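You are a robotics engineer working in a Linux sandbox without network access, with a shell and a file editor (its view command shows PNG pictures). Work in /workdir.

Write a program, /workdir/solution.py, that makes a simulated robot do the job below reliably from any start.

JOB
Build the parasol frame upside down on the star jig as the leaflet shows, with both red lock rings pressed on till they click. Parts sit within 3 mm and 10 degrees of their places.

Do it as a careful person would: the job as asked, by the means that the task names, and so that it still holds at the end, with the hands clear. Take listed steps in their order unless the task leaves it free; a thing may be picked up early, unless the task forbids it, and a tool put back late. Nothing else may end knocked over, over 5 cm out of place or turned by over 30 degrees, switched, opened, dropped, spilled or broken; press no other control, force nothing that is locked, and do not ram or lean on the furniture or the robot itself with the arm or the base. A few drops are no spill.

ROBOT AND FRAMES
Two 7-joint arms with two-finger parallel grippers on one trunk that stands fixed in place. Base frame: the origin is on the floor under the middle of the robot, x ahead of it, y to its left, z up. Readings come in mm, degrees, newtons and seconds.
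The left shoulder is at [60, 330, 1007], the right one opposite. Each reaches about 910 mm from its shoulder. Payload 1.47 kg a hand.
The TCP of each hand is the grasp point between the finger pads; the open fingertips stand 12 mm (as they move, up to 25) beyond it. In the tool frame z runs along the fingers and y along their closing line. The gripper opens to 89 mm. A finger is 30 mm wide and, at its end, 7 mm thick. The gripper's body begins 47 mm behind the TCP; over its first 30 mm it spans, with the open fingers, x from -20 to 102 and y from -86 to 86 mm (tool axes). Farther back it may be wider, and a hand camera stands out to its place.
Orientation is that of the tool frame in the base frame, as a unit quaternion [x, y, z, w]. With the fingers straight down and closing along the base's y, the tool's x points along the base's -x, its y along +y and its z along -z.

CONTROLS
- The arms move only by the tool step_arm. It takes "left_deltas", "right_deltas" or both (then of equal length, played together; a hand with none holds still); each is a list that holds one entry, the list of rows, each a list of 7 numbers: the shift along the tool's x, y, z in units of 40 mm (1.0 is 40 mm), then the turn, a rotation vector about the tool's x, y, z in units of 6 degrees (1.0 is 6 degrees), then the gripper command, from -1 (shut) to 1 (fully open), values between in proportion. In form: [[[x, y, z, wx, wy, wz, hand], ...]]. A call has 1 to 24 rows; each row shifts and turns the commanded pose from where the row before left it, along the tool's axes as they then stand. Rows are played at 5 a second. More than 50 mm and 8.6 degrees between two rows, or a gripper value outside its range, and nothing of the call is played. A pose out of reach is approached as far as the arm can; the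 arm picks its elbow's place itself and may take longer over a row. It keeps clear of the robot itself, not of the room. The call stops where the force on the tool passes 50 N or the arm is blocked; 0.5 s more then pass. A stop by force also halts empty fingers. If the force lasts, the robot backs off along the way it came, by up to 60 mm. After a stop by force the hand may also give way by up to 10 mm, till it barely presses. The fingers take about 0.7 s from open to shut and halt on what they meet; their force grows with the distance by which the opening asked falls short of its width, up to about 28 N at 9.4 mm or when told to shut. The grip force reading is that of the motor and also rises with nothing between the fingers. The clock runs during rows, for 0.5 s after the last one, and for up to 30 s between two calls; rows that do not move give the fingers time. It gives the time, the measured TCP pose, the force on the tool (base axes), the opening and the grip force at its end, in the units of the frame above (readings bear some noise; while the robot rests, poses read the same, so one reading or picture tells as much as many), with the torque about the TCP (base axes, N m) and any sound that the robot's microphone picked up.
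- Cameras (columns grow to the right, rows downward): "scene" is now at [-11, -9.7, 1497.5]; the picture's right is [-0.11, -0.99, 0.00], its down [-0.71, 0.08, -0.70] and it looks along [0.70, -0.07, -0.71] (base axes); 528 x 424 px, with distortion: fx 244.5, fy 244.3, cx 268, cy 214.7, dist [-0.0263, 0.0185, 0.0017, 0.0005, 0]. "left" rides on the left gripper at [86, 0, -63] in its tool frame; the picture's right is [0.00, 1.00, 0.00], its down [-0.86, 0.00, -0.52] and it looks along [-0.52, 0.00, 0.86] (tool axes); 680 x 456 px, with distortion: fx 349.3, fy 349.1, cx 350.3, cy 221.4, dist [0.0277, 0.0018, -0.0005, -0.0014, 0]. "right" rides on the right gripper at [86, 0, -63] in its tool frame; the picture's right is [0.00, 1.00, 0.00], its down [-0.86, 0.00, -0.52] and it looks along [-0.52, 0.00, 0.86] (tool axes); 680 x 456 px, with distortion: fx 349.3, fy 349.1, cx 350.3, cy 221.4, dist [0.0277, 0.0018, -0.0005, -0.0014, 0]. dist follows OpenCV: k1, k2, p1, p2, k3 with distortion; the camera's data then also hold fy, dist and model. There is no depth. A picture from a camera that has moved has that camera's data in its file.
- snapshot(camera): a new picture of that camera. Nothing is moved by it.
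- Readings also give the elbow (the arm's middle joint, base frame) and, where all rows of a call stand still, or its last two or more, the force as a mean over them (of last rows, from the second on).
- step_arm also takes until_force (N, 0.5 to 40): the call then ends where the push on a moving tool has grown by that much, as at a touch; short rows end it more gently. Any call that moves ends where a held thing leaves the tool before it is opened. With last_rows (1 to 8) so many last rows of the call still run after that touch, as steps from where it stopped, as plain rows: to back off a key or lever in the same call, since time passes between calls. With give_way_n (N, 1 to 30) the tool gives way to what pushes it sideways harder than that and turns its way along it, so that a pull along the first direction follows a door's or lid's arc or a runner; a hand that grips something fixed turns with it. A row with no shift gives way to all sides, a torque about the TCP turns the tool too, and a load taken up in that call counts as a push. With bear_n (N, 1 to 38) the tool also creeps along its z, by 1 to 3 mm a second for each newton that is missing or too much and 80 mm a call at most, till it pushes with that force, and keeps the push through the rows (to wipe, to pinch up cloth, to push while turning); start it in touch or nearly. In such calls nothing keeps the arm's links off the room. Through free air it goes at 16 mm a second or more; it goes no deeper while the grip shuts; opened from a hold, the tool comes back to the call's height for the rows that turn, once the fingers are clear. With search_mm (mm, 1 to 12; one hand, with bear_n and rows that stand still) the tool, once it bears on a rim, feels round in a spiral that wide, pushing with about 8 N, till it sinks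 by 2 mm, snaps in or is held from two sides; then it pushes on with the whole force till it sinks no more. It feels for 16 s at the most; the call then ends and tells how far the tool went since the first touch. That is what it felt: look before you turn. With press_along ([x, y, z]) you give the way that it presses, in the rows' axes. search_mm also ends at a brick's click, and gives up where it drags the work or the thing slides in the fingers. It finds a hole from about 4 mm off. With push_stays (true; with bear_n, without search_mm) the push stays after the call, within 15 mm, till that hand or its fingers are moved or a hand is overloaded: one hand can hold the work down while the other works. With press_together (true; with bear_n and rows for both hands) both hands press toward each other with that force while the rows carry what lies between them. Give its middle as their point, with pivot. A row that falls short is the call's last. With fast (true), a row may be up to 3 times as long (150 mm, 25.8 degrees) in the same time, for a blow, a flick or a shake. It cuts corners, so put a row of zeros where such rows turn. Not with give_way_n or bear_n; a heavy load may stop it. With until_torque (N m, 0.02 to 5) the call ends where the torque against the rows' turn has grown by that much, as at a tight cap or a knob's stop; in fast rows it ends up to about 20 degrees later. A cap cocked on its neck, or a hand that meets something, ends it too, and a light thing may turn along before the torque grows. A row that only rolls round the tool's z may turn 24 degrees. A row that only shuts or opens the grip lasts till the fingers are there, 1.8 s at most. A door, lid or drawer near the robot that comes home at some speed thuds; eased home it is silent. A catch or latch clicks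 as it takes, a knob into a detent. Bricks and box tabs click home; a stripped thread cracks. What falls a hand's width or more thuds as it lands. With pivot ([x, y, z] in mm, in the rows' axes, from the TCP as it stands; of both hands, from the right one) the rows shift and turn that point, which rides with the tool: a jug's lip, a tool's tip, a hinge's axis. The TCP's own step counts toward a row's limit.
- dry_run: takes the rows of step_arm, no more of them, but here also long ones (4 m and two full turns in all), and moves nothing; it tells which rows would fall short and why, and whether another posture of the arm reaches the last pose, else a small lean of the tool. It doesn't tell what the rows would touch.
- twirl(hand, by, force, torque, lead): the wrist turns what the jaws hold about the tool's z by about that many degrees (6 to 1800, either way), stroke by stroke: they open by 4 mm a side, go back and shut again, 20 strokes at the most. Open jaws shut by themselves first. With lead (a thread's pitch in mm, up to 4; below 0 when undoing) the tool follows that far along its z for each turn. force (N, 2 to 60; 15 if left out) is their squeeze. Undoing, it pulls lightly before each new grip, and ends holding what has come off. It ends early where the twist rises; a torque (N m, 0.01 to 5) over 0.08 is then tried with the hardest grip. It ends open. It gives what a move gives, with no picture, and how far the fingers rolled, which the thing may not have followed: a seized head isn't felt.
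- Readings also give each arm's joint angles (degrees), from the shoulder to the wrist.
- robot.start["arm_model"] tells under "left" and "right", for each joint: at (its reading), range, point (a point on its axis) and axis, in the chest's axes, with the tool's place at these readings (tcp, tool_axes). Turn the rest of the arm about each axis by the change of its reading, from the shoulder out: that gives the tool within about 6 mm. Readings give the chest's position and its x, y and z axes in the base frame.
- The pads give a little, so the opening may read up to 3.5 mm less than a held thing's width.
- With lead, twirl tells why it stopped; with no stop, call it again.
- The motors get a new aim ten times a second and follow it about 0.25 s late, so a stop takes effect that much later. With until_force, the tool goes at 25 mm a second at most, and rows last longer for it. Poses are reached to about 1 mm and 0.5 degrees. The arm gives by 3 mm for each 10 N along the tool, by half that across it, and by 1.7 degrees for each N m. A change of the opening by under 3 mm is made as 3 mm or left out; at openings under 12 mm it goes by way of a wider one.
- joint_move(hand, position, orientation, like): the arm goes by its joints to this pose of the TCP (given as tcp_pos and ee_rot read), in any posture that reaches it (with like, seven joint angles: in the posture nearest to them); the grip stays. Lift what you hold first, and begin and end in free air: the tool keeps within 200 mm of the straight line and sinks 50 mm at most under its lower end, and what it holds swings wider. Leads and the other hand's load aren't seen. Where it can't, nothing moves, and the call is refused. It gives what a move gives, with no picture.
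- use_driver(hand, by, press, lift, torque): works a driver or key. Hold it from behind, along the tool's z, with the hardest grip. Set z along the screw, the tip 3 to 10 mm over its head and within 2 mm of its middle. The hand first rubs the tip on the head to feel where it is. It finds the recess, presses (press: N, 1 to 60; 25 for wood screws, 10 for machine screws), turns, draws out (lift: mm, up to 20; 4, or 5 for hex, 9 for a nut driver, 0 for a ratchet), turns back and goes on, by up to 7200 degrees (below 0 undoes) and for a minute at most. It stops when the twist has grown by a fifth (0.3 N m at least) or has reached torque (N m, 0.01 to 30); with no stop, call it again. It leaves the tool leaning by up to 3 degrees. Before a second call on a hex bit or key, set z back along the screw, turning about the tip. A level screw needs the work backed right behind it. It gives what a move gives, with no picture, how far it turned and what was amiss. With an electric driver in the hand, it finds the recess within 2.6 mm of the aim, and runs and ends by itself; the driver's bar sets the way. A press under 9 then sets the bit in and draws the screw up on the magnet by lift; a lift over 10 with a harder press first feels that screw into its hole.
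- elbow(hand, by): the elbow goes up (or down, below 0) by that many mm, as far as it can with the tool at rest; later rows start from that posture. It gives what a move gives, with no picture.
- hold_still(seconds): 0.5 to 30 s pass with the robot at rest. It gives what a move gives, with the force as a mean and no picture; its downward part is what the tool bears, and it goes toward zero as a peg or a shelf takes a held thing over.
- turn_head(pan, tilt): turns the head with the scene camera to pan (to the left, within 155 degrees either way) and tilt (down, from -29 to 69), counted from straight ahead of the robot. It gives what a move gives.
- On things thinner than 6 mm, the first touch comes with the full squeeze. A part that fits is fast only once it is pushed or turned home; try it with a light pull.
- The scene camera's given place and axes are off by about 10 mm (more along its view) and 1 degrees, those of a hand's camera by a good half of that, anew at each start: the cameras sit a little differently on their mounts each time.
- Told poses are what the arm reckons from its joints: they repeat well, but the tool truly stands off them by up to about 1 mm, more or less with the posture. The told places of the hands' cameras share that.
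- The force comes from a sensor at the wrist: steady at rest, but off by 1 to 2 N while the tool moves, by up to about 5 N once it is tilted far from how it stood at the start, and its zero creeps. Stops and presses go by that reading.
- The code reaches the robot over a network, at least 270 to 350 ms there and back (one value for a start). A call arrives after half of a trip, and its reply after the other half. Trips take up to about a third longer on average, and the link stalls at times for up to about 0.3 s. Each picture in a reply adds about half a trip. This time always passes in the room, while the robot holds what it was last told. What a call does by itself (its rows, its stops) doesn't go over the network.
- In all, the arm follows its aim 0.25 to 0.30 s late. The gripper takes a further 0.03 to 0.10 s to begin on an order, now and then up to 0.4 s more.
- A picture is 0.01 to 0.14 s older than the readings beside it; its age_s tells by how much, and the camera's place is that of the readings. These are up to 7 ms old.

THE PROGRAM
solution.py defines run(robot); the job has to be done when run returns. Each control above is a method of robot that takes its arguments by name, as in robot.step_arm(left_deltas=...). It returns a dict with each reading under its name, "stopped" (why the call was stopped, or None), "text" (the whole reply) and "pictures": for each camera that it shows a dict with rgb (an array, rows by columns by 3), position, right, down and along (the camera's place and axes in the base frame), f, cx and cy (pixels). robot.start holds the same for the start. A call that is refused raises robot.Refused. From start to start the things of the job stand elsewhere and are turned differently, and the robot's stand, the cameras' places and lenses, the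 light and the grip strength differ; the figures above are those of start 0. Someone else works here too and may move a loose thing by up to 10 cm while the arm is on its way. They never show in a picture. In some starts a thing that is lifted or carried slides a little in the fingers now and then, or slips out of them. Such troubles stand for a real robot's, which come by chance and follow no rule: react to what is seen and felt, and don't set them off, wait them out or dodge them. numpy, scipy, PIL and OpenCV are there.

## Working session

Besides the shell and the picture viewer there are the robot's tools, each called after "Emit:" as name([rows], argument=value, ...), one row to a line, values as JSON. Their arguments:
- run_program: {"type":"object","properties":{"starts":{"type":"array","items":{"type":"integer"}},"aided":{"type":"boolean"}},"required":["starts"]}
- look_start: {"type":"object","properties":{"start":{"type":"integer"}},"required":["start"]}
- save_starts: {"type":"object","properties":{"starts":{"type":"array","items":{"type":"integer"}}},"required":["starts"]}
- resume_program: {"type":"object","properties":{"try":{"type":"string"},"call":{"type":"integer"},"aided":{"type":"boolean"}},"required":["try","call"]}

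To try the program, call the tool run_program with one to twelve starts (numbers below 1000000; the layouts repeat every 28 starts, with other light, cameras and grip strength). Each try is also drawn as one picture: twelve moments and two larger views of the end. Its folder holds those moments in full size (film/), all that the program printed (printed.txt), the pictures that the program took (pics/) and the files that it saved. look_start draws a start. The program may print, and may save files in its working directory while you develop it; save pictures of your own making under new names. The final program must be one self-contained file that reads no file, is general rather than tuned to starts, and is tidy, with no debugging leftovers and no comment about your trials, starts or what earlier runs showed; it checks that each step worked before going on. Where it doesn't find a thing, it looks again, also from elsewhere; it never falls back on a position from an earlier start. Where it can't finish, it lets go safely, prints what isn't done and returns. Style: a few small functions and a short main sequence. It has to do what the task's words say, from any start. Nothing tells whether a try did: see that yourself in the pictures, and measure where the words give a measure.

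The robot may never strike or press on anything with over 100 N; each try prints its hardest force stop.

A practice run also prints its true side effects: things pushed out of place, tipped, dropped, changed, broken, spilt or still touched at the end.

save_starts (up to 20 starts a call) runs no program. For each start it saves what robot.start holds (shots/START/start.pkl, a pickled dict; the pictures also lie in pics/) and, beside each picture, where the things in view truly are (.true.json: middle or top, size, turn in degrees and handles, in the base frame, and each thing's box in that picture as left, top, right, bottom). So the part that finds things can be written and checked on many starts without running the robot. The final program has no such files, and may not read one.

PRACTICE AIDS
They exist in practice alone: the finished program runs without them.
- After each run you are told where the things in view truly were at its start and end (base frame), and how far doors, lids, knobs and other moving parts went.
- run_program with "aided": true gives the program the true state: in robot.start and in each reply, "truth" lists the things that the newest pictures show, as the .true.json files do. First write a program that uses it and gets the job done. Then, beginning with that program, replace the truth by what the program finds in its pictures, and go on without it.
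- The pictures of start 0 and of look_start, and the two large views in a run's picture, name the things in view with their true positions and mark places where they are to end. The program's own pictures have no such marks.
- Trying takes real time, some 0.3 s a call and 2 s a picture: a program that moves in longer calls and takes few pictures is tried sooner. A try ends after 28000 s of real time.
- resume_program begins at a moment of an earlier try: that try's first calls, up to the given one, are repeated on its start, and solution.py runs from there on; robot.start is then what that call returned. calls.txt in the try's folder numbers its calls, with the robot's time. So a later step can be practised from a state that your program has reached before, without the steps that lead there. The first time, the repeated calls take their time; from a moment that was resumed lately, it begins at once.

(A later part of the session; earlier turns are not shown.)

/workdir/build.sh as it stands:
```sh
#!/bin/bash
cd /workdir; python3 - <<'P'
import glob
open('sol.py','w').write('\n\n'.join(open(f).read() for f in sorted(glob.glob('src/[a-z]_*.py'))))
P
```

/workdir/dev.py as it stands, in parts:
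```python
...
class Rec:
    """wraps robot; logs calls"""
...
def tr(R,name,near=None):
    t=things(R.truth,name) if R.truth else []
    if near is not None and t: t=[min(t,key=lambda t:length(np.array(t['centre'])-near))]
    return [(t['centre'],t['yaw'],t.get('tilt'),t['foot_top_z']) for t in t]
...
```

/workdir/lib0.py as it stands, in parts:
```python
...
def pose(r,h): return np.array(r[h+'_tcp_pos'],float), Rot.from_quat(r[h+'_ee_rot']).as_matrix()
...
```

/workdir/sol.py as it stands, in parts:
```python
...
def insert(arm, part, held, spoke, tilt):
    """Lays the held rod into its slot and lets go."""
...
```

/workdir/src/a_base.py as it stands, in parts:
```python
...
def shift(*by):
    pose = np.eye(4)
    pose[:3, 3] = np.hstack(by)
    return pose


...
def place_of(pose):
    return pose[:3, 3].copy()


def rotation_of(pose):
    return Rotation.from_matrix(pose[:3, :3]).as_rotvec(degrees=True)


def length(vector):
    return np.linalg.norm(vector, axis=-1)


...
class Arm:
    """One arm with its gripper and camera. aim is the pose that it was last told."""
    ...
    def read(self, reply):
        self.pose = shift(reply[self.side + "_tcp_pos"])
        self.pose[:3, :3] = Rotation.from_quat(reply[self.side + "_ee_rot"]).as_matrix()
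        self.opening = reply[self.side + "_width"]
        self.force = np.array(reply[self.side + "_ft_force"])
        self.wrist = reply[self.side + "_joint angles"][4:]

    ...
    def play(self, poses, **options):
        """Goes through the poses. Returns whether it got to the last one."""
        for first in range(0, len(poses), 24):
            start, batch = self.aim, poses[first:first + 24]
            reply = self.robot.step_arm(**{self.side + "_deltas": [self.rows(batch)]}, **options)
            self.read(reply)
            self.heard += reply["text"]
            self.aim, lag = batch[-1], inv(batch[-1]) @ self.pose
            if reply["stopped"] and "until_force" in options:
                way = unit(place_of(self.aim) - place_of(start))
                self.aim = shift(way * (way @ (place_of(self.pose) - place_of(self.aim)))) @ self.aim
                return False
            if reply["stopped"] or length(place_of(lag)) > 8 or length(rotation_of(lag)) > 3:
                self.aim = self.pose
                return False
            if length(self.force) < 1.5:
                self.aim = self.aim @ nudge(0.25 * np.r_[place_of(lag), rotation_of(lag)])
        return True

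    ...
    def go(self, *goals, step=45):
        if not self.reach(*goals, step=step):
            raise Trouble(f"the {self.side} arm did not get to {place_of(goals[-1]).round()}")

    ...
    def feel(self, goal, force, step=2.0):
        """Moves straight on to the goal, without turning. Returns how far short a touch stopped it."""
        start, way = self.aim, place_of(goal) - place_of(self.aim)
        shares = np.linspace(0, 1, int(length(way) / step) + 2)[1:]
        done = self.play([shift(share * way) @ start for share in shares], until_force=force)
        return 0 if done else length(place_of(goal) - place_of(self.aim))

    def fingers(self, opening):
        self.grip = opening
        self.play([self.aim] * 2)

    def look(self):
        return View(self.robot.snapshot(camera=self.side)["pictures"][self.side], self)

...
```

View /workdir/pics/a.png

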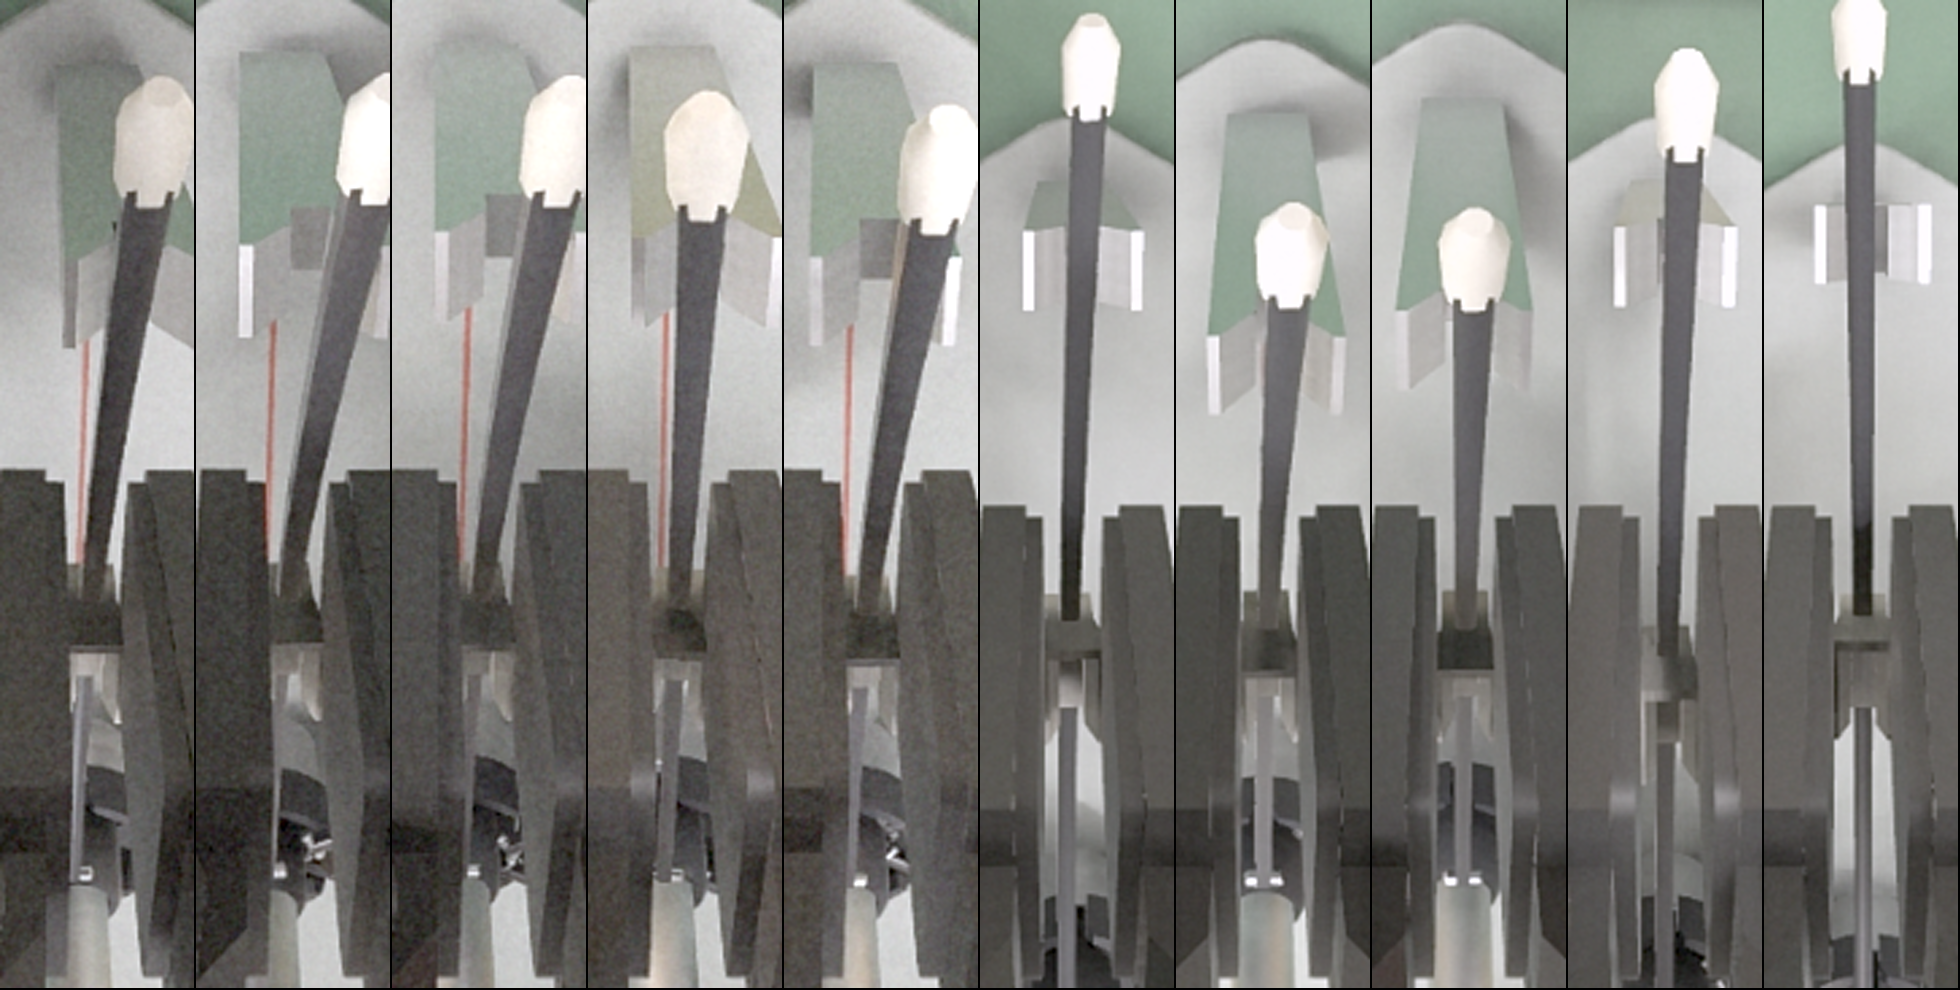

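```bash
cd /workdir && cp solution.py old/exp019.py && python3 - <<'E'
s=open('src/a_base.py').read()
s=s.replace("""            if reply["stopped"] or length(place_of(lag)) > 8 or length(rotation_of(lag)) > 3:""","""            if reply["stopped"] or length(self.force) < 4 and (length(place_of(lag)) > 8 or length(rotation_of(lag)) > 3):""")
open('src/a_base.py','w').write(s)
E
./build.sh; cat > solution.py <<'E'
import sys; sys.path.insert(0,'/workdir')
from dev import *
def run(robot):
    R=Rec(robot); a=Arm(R,'left'); a.grip=0
    for i in range(8):
        s=a.feel(shift(-4*Z)@a.aim,40,step=0.7)
        print(s,place_of(a.aim)[2],place_of(a.pose),a.force,a.opening,[l for l in R.last['text'].split('\n') if not l.startswith(('right','left','chest','head','clock'))])
        if s or length(a.force)>40: break
    a.look(); print(tr(R,'ring'))
    a.go(shift(Z*(a.pose[2,3]-a.aim[2,3]))@a.aim,step=5); print(place_of(a.pose),a.force)
    a.fingers(45); a.go(shift(Z*30)@a.aim); a.look(); print(tr(R,'ring'))
E
```

```text
(no output)
```

Emit:
resume_program(try="019_start25", call=204, aided=true)

```text
start 25: the program ran to its end; ended at 450 s after 12 calls; force stops 1, the hardest at 50 N; side effects: none; picture: runs/020_start25/film.png
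truly, at the start (base frame, mm): star jig middle [615.0, -15.0, 797.0], turned -90.0 degrees; wide notch middle [451.0, 236.0, 750.0], turned 180.0 degrees; wide runner middle [539.0, -413.0, 758.0], turned 107.0 degrees; curved rib middle [625.0, 340.0, 785.0], turned 0.0 degrees; silver stretcher middle [654.0, -220.0, 761.0], turned -3.0 degrees; curved rib middle [625.0, 314.0, 785.0], turned 0.0 degrees; silver stretcher middle [653.0, -246.0, 761.0], turned -3.0 degrees; curved rib middle [625.0, 288.0, 785.0], turned 0.0 degrees; silver stretcher middle [651.0, -272.0, 761.0], turned -3.0 degrees; curved rib middle [625.0, 262.0, 785.0], turned 0.0 degrees; silver stretcher middle [650.0, -298.0, 761.0], turned -3.0 degrees; curved rib middle [625.0, 236.0, 785.0], turned 0.0 degrees; silver stretcher middle [649.0, -324.0, 761.0], turned -3.0 degrees; curved rib middle [625.0, 210.0, 785.0], turned 0.0 degrees; silver stretcher middle [648.0, -350.0, 761.0], turned -3.0 degrees; red lock ring middle [458.0, 373.0, 744.0], turned 43.0 degrees
truly, at the end (base frame, mm): star jig middle [615.0, -15.0, 797.0], turned -90.0 degrees; wide notch middle [615.0, -15.0, 770.0], turned 89.0 degrees; wide runner middle [539.0, -413.0, 758.0], turned 107.0 degrees; curved rib middle [689.0, -58.0, 792.0], turned -30.0 degrees; silver stretcher middle [654.0, -220.0, 761.0], turned -3.0 degrees; curved rib middle [615.0, -100.0, 792.0], turned -90.0 degrees; silver stretcher middle [653.0, -246.0, 761.0], turned -3.0 degrees; curved rib middle [542.0, -58.0, 792.0], turned -150.0 degrees; silver stretcher middle [651.0, -272.0, 761.0], turned -3.0 degrees; curved rib middle [542.0, 27.0, 792.0], turned 150.0 degrees; silver stretcher middle [650.0, -298.0, 761.0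], turned -3.0 degrees; curved rib middle [689.0, 27.0, 793.0], turned 30.0 degrees; silver stretcher middle [649.0, -324.0, 761.0], turned -3.0 degrees; curved rib middle [615.0, 70.0, 792.0], turned 90.0 degrees; red lock ring middle [615.0, -15.0, 775.0], turned 64.0 degrees; red lock ring middle [456.0, -255.0, 744.0], turned -58.0 degrees
0 797.1 [608.4  -8.8 800.9] [-0.1  0.8  6.5] 32.4 []
0 793.1 [608.5  -8.9 800.7] [-2.   1.6 11.3] 32.4 []
0 789.1 [608.5  -8.6 800.3] [-5.1  2.8 17.6] 32.4 []
0 785.1 [609.   -9.  797.5] [-4.4  2.4 18.3] 32.4 ['heard: snap']
0 781.1 [609.   -8.8 796.6] [-5.5  3.5 22.5] 32.4 []
0 777.1 [609.1  -8.8 796.3] [-8.1  4.7 28.2] 32.4 []
18.499999990749984 791.59999999075 [609.8  -9.3 791.6] [0.3 0.5 0.4] 32.8 ['stops so far: 1, the hardest at 50 N', 'stopped in row 6 (left hand): the force on the tool passed its limit at 50 N (the readings are from after the stop); the commanded pose is now the measured one']
[([615.0, -15.0, 775.0], 64.0, 1, [771.0, 779.0])]
[610.2  -9.6 791.6] [ 0.1  0.5 -0.1]
[([615.0, -15.0, 775.0], 64.0, 0, [771.0, 779.0])]
```

```bash
cd /workdir && ls && wc -l src/*.py dev.py && cat src/a_base.py
```

```text
__pycache__
build.sh
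cal0.pkl
dev.py
lib0.py
old
pics
runs
shots
sol.py
solution.py
src
start0
summ.py
t1.py
t2.py
t_plan.py
t_rod.py
t_round.py
up.py
vis0.py
  457 src/a_base.py
  148 src/b_round.py
  140 src/c_take.py
   74 src/d_rods.py
   87 src/e_rods.py
   90 dev.py
  996 total
"""Builds the parasol frame upside down on the star jig.

Lengths are in mm and angles in degrees. A pose is a 4 x 4 matrix in the base frame.
"""
import itertools

import cv2
import numpy as np
from scipy.optimize import least_squares
from scipy.spatial.transform import Rotation

SHOULDERS = {"left": np.array([60, 330, 1007.0]), "right": np.array([60, -330, 1007.0])}
STRETCH = 642                   # the farthest that the wrist gets from the shoulder
OPEN = 89                       # the widest opening of the fingers
CLEAR = 925                     # height of the TCP at which a hand clears the work
X, Y, Z = np.eye(3)


class Trouble(Exception):
    """A step did not work."""


# ---------------------------------------------------------------- poses

def shift(*by):
    pose = np.eye(4)
    pose[:3, 3] = np.hstack(by)
    return pose


def turn(vector):
    pose = np.eye(4)
    pose[:3, :3] = cv2.Rodrigues(np.radians(vector, dtype=float))[0]
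    return pose


def nudge(six):
    """A shift and a rotation vector as one pose."""
    return shift(six[:3]) @ turn(six[3:])


def inv(pose):
    return np.linalg.inv(pose)


def carry(pose, points):
    return np.asarray(points, float) @ pose[:3, :3].T + pose[:3, 3]


def place_of(pose):
    return pose[:3, 3].copy()


def rotation_of(pose):
    return Rotation.from_matrix(pose[:3, :3]).as_rotvec(degrees=True)


def length(vector):
    return np.linalg.norm(vector, axis=-1)


def unit(vector):
    return vector / (length(vector)[..., None] + 1e-9)


def bearing(vector):
    return np.degrees(np.arctan2(vector[1], vector[0]))


def heading(yaw):
    return np.stack([np.cos(np.radians(yaw)), np.sin(np.radians(yaw)), 0 * yaw], -1)


def wrap(angle, period=360):
    return (angle + period / 2) % period - period / 2


def tilt_of(pose):
    return np.degrees(np.arccos(np.clip(pose[2, 2], -1, 1)))


def levelled(pose, height):
    return shift(pose[:2, 3], height) @ turn(Z * bearing(pose[:, 0]))


def hand(yaw, pitch=0, roll=0):
    """The tool with its camera's side towards yaw, and its fingers leaning that way by pitch."""
    return turn(Z * yaw) @ turn(Y * -pitch) @ turn(X * (roll + 180))


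def lean_and_yaw(pose):
    """Splits a tool's pose so that it is turn(lean) @ hand(yaw)."""
    axis = np.cross(-Z, pose[:3, 2])
    lean = unit(axis) * (180 - tilt_of(pose))
    return lean, bearing((turn(-lean) @ pose)[:, 0])


# ---------------------------------------------------------------- pictures

def finger_tip(opening):
    """How far the fingertips stand beyond the TCP."""
    return np.interp(opening, [36, 60, OPEN], [24.4, 20, 11.5])


def blur(image, sigma):
    return cv2.GaussianBlur(image, (0, 0), sigma)


class View:
    """A picture from a hand's camera, in colours relative to the jig's plate."""

    def __init__(self, picture, arm):
        self.told = shift(picture["position"])
        axes = np.column_stack([picture["right"], picture["down"], picture["along"]])
        self.told[:3, :3] = Rotation.from_matrix(axes).as_matrix()
        self.camera = self.told @ arm.mount
        self.focus = np.array([picture["f"], picture["fy"]])
        self.centre = np.array([picture["cx"], picture["cy"]])
        self.lens = picture["dist"]
        self.tool = arm.pose
        self.rgb = (picture["rgb"] / arm.white).astype(np.float32)
        self.free = np.ones(self.rgb.shape[:2], np.uint8)
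        tip, half = finger_tip(arm.opening), arm.opening / 2
        outline = [(-0.7, tip), (8, tip), (14.5, tip - 8), (-0.7, -35), (27, -35)]
        for side in (-1, 1):
            self.hide(carry(self.tool, [(x, side * (half + y), z + 0.7) for x in (-16, 16) for y, z in outline]))

    def pixels(self, points, camera=None):
        seen = carry(inv(self.camera if camera is None else camera), points)
        x, y = np.moveaxis(np.clip(seen[..., :2] / np.maximum(seen[..., 2:], 1), -3, 3), -1, 0)
        k1, k2, p1, p2, k3 = self.lens
        r2 = x * x + y * y
        k = 1 + r2 * (k1 + r2 * (k2 + r2 * k3))
        bent = [x * k + 2 * p1 * x * y + p2 * (r2 + 2 * x * x), y * k + 2 * p2 * x * y + p1 * (r2 + 2 * y * y)]
        return np.stack(bent, -1) * self.focus + self.centre

    def hide(self, corners):
        """Leaves out the part of the picture that a convex body covers."""
        cv2.fillConvexPoly(self.free, cv2.convexHull(np.rint(self.pixels(corners)).astype(np.int32)), 0)

    def colours(self, pixels):
        """The colours at a table of pixels; NaN where nothing is seen."""
        pixels = pixels.astype(np.float32)
        rgb = cv2.remap(self.rgb, pixels, None, cv2.INTER_LINEAR, borderMode=cv2.BORDER_REPLICATE)
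        rgb[cv2.remap(self.free, pixels, None, cv2.INTER_NEAREST) == 0] = np.nan
        return rgb

    def plan(self, middle, half, step):
        """The picture laid on the level square about middle, and the place of each of its cells."""
        ticks = np.arange(-half, half + step / 2, step)
        places = middle + ticks[:, None, None] * Y + ticks[None, :, None] * X
        return self.colours(self.pixels(places)), places


def brightness(rgb):
    return rgb.mean(-1)


def redness(rgb):
    return (rgb[..., 0] - rgb[..., 1]) / (brightness(rgb) + 0.06)


def greenness(rgb):
    return (rgb[..., 1] - (rgb[..., 0] + rgb[..., 2]) / 2) / (brightness(rgb) + 0.06)


def warmth(rgb):
    return (rgb[..., 0] - rgb[..., 2]) / (brightness(rgb) + 0.06)


def purple(rgb):
    """Red and blue together: high on the grey plate, low on the green table."""
    return (rgb[..., 0] + rgb[..., 2]) / 2


# ---------------------------------------------------------------- arms

class Arm:
    """One arm with its gripper and camera. aim is the pose that it was last told."""

    def __init__(self, robot, side):
        self.robot, self.side, self.shoulder = robot, side, SHOULDERS[side]
        self.outward = np.sign(self.shoulder[1])
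        self.mount, self.white, self.jig = np.eye(4), np.full(3, 170.0), None
        self.read(robot.start)
        self.aim, self.grip, self.heard, self.failed = self.pose, OPEN, "", []

    def read(self, reply):
        self.pose = shift(reply[self.side + "_tcp_pos"])
        self.pose[:3, :3] = Rotation.from_quat(reply[self.side + "_ee_rot"]).as_matrix()
        self.opening = reply[self.side + "_width"]
        self.force = np.array(reply[self.side + "_ft_force"])
        self.wrist = reply[self.side + "_joint angles"][4:]

    def azimuth(self, place):
        return bearing(place - self.shoulder)

    def stretch(self, pose):
        """How far from the shoulder the wrist has to be for this pose."""
        arm = carry(pose, -247 * Z) - self.shoulder
        along = arm @ pose[:3, 2]
        return np.hypot(length(arm - along * pose[:3, 2]) - 76, along)

    def strain(self, pose):
        """0 for an easy pose, 1 at the limit of the arm: stretched, folded up, or with the wrist wound up."""
        wrist = carry(pose, -247 * Z)
        folded = (400 - length((wrist - self.shoulder)[:2])) / 165
        wound = (abs(wrap(lean_and_yaw(pose)[1] - self.azimuth(wrist))) - 120) / 100
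        return max(0, (self.stretch(pose) - 560) / (STRETCH - 560), folded, wound)

    def rows(self, poses):
        steps = [inv(a) @ b for a, b in zip([self.aim] + poses, poses)]
        return [[*map(float, np.r_[place_of(s) / 40, rotation_of(s) / 6, 2 * self.grip / OPEN - 1])] for s in steps]

    def play(self, poses, **options):
        """Goes through the poses. Returns whether it got to the last one."""
        for first in range(0, len(poses), 24):
            start, batch = self.aim, poses[first:first + 24]
            reply = self.robot.step_arm(**{self.side + "_deltas": [self.rows(batch)]}, **options)
            self.read(reply)
            self.heard += reply["text"]
            self.aim, lag = batch[-1], inv(batch[-1]) @ self.pose
            if reply["stopped"] and "until_force" in options:
                way = unit(place_of(self.aim) - place_of(start))
                self.aim = shift(way * (way @ (place_of(self.pose) - place_of(self.aim)))) @ self.aim
                return False
            if reply["stopped"] or length(self.force) < 4 and (length(place_of(lag)) > 8 or length(rotation_of(lag)) > 3):
                self.aim = self.pose
                return False
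            if length(self.force) < 1.5:
                self.aim = self.aim @ nudge(0.25 * np.r_[place_of(lag), rotation_of(lag)])
        return True

    def route(self, origin, goal, step):
        """Poses on the straight way to the goal, with a turn that keeps the wrist within its range."""
        (lean, yaw), (new_lean, new_yaw) = lean_and_yaw(origin), lean_and_yaw(goal)
        start, end = place_of(origin), place_of(goal)
        spin = wrap(new_yaw - yaw)
        if abs(spin) > 30:
            yaw_by_wrist = self.azimuth(place_of(self.pose)) + self.outward * self.wrist[2]
            yaw = yaw_by_wrist + wrap(yaw - yaw_by_wrist)
            spin = self.azimuth(end) + wrap(new_yaw - self.azimuth(end)) - yaw
        count = max(length(end - start) / step, np.hypot(spin, length(new_lean - lean)) / 7)
        shares = np.cumsum([0.5] + [1] * int(count) + [0.6, 0.2]) if count > 0.02 else np.ones(1)
        return [shift(start + s * (end - start)) @ turn(lean + s * (new_lean - lean)) @ hand(yaw + s * spin)
                for s in shares / shares[-1]]

    def reach(self, *goals, step=45):
        poses = []
        for goal in goals:
            poses += self.route(poses[-1] if poses else self.aim, goal, step)
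        return self.play(poses + poses[-1:])

    def go(self, *goals, step=45):
        if not self.reach(*goals, step=step):
            raise Trouble(f"the {self.side} arm did not get to {place_of(goals[-1]).round()}")

    def aloft(self, pose, height=CLEAR):
        """The pose raised clear of the work, and drawn in if that is out of reach."""
        pose = shift(Z * max(height - pose[2, 3], 0)) @ pose
        while self.stretch(pose) > STRETCH:
            pose = shift(-5 * heading(self.azimuth(place_of(pose)))) @ pose
        return pose

    def untwist(self, pose):
        """Goes by the joints to the arm's plain posture, well above the pose."""
        self.go(self.aloft(self.aim, CLEAR + 70))
        pose = self.aloft(pose, CLEAR + 70)
        azimuth = self.azimuth(place_of(pose))
        like = [-self.outward * azimuth, 0, 0, 100, 0, 70, self.outward * wrap(lean_and_yaw(pose)[1] - azimuth)]
        self.read(self.robot.joint_move(hand=self.side, position=place_of(pose).tolist(), like=list(map(float, like)),
                                        orientation=Rotation.from_matrix(pose[:3, :3]).as_quat().tolist()))
        self.aim = pose

    def travel(self, goal):
        """Goes up, over and down to the goal."""
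        if not self.reach(self.aloft(self.aim), self.aloft(goal)) or abs(self.wrist[0]) > 90 and self.wrist[1] < 0:
            self.untwist(goal)
        if length(place_of(goal - self.aim)) > 2:
            self.go(goal)

    def feel(self, goal, force, step=2.0):
        """Moves straight on to the goal, without turning. Returns how far short a touch stopped it."""
        start, way = self.aim, place_of(goal) - place_of(self.aim)
        shares = np.linspace(0, 1, int(length(way) / step) + 2)[1:]
        done = self.play([shift(share * way) @ start for share in shares], until_force=force)
        return 0 if done else length(place_of(goal) - place_of(self.aim))

    def fingers(self, opening):
        self.grip = opening
        self.play([self.aim] * 2)

    def look(self):
        return View(self.robot.snapshot(camera=self.side)["pictures"][self.side], self)

    def viewpoint(self, target, distance, twist=0, lean=31):
        """A pose in reach with the camera aimed at the target; lean 31 without twist looks straight down."""
        back = shift(-np.array([86, 0, -63]) - distance * np.array([-0.518, 0, 0.856]))
        for more, swing in sorted(itertools.product(range(0, 40, 4), range(-120, 121, 15)), key=lambda c: c[0] + abs(c[1])):
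            yaw = self.azimuth(target) + swing
            pose = shift(target) @ turn(heading(yaw - 90) * (lean + more)) @ hand(yaw + twist) @ back
            if self.strain(pose) < 0.9:
                return pose
        raise Trouble(f"the {self.side} camera cannot get to see {target.round()}")

    def look_at(self, target, distance, twist=0, lean=31):
        self.grip = OPEN
        self.travel(self.viewpoint(target, distance, twist, lean))
        return self.look()

    def park(self):
        self.travel(shift(400, 500 * self.outward, 1020) @ hand(0))


# ---------------------------------------------------------------- fitting lines and edges

class Marks:
    """Points on a line or an edge of a model.

    The shade, a function of the colours, is higher on a line of this width than beside it;
    without a width it falls along `across`, over an edge.
    """

    def __init__(self, points, along, across, shade, least, width=0, run=1.5):
        self.points, self.along, self.across = (a.reshape(-1, 3) for a in np.broadcast_arrays(points, along, across))
        self.shade, self.least, self.width, self.run = shade, least, width, run

    def seek(self, view, pose, reach):
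        """Finds the marks within reach of where the pose puts them: (points, pixels, normals per mm)."""
        at, along, across = (view.pixels(carry(pose, self.points + d)) for d in (0, self.along, self.across))
        along, across = along - at, across - at
        normal = unit(along)[:, ::-1] * [1, -1]
        normal *= np.where((normal * across).sum(1) < 0, -1, 1)[:, None]
        scale = view.focus[0] / length(carry(pose, self.points) - place_of(view.camera))
        wing = np.hypot(0.9 * self.width * scale, 2.5) if self.width else np.full(len(at), 1.3)
        ticks = np.linspace(-1, 1, 2 * int(2 * reach * np.median(scale)) + 9)
        offsets = ticks * reach * scale[:, None]

        def shade_at(by):
            spots = at[:, None] + normal[:, None] * (offsets + by[:, None])[..., None]
            return self.shade(np.mean([view.colours(spots + k * self.run * along[:, None]) for k in (-1, -0.3, 0.3, 1)], 0))

        before, after = shade_at(-wing), shade_at(wing)
        if self.width:
            middle = (shade_at(-wing / 4) + shade_at(wing / 4)) / 2
            score = middle - np.maximum(before, after)
        else:
            score = before - after
        score = np.nan_to_num(score, nan=-9)
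        top = score.argmax(1)[:, None]
        peak = np.take_along_axis(score, top, 1)
        near = abs(offsets - np.take_along_axis(offsets, top, 1)) < wing[:, None] + 0.5
        weight = np.clip(score - peak / 2, 0, None) * near + 1e-9
        found = at + normal * ((weight * offsets).sum(1) / weight.sum(1))[:, None]
        good = (peak[:, 0] > self.least) & ~(near & (score == -9)).any(1) & (abs(ticks[top[:, 0]]) < 1)
        return self.points[good], found[good], (normal / scale[:, None])[good]


def misses(view, pose, sighting, camera=None):
    """How far, in mm, the pose puts marks from where they were seen."""
    points, pixels, normals = sighting
    return ((view.pixels(carry(pose, points), camera) - pixels) * normals).sum(1)


def sight(view, pose, marks, reach):
    return [np.concatenate(column) for column in zip(*(m.seek(view, pose, reach) for m in marks))]


def fit_marks(views, marks, pose, doubt, reaches):
    """The pose that puts the marks where the views show them; doubt is how far each of its six numbers may be off."""
    six, doubt = np.zeros(6), np.array(doubt, float)
    for reach in reaches:
        seen = [(view, sight(view, pose @ nudge(six * doubt), marks, reach)) for view in views]

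        def errors(x):
            return np.concatenate([misses(view, pose @ nudge(x * doubt), s) for view, s in seen] + [0.1 * x])

        six = least_squares(errors, six, loss="soft_l1" if reach > 3 else "cauchy", f_scale=0.3, max_nfev=15).x
    return pose @ nudge(six * doubt)


def agreeing(view, pose, marks, within=0.7):
    """How many of the marks are seen where the pose puts them."""
    return int((abs(misses(view, pose, sight(view, pose, marks, 2.5))) < within).sum())


# ---------------------------------------------------------------- the jig

# The jig's frame lies in the middle of its plate's top, with x along a red line.
TABLE, BOARD = -5.6, 3.4        # heights in that frame
SPOKES = heading(60.0 * np.arange(6))[:, None]
SIDES = heading(30 + 60.0 * np.arange(6))[:, None]
RED_LINES = Marks(SPOKES * np.arange(28, 130, 5)[:, None], SPOKES, np.cross(Z, SPOKES), redness, 0.05, width=1)
PLATE_EDGES = Marks(140.2 * SIDES + np.cross(Z, SIDES) * np.arange(-55, 56, 10)[:, None],
                    np.cross(Z, SIDES), SIDES, purple, 0.08)
JIG_MARKS = [RED_LINES, PLATE_EDGES]


def hexagon(yaw, step):
    """+1 on the plate and -1 on a band about it."""
    ticks = np.arange(-190, 191, step)
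    cells = ticks[:, None, None] * Y + ticks[None, :, None] * X
    out = (cells @ heading(yaw + 30 + 60.0 * np.arange(6)).T).max(-1)
    inside, band = (out < 138) & (out > 100), (out > 142) & (out < 162)
    return (inside / inside.sum() - band / band.sum()).astype(np.float32)


def spot_jig(view, level):
    """The jig's rough pose, from the grey hexagon on the green table."""
    rgb, places = view.plan(np.r_[view.camera[:2, 3], level], 480, 4)
    grey = np.nan_to_num(np.min([2 - 16 * greenness(rgb), 4 - 10 * warmth(rgb), 8 * brightness(rgb) - 3], 0).clip(-1, 1))
    scores = np.array([cv2.filter2D(grey, -1, hexagon(yaw, 4), borderType=cv2.BORDER_CONSTANT) for yaw in range(0, 60, 3)])
    best = np.unravel_index(scores.argmax(), scores.shape)
    if scores[best] > 0.9:
        return shift(places[best[1:]]) @ turn(Z * 3 * best[0])


def find_jig(arm):
    for x, y in ((560, 0), (560, 200), (560, -200), (400, 0), (700, 0)):
        jig = spot_jig(arm.look_at(np.array([x, y, 745.0]), 430), 745)
        if jig is not None:
            return jig
    raise Trouble("the jig was not found")


def sight_jig(arm, view):
    """The jig's pose as this view has it. The jig is loose, so the arm keeps track of it."""
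    jig = fit_marks([view], JIG_MARKS, arm.jig, [4, 4, 2, 0.3, 0.3, 1], (9, 4, 2))
    if agreeing(view, jig, JIG_MARKS) < 30:
        raise Trouble("the jig is not where it was")
    arm.jig = levelled(jig, arm.jig[2, 3])
    return jig


def calibrate(arm, jig):
    """Finds how the camera truly sits on the hand, and the jig's pose, from several looks at the jig."""
    views = [arm.look_at(place_of(jig), *how) for how in ((290, -75, 12), (240, -10, 55), (300, 0, 8), (290, 75, 12))]
    plate = carry(jig, SIDES * np.arange(40, 120, 10)[:, None])
    white = np.nanmedian([view.colours(view.pixels(plate)) for view in views], axis=(0, 1, 2))
    for view in views:
        view.rgb /= white
    x = np.zeros(12)
    doubt = np.array([5, 5, 8, 1, 1, 1, 20, 20, 10, 0.1, 0.1, 5])
    for reach in (24, 12, 5, 2):
        seen = [(view, sight(view, jig @ nudge(x[6:]), JIG_MARKS, reach)) for view in views]

        def errors(x):
            return np.concatenate([misses(v, jig @ nudge(x[6:]), s, v.told @ nudge(x[:6])) for v, s in seen] + [0.3 * x / doubt])

        fit = least_squares(errors, x, loss="soft_l1" if reach > 5 else "cauchy", f_scale=0.4, max_nfev=30)
        x = fit.x
        for view in views:
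            view.camera = view.told @ nudge(x[:6])
    if (abs(fit.fun) < 0.6).sum() < 250:
        raise Trouble(f"the {arm.side} camera does not see the jig's lines well enough")
    jig = jig @ nudge(x[6:])
    arm.mount, arm.white, arm.jig = nudge(x[:6]), arm.white * white, levelled(jig, jig[2, 3])
```

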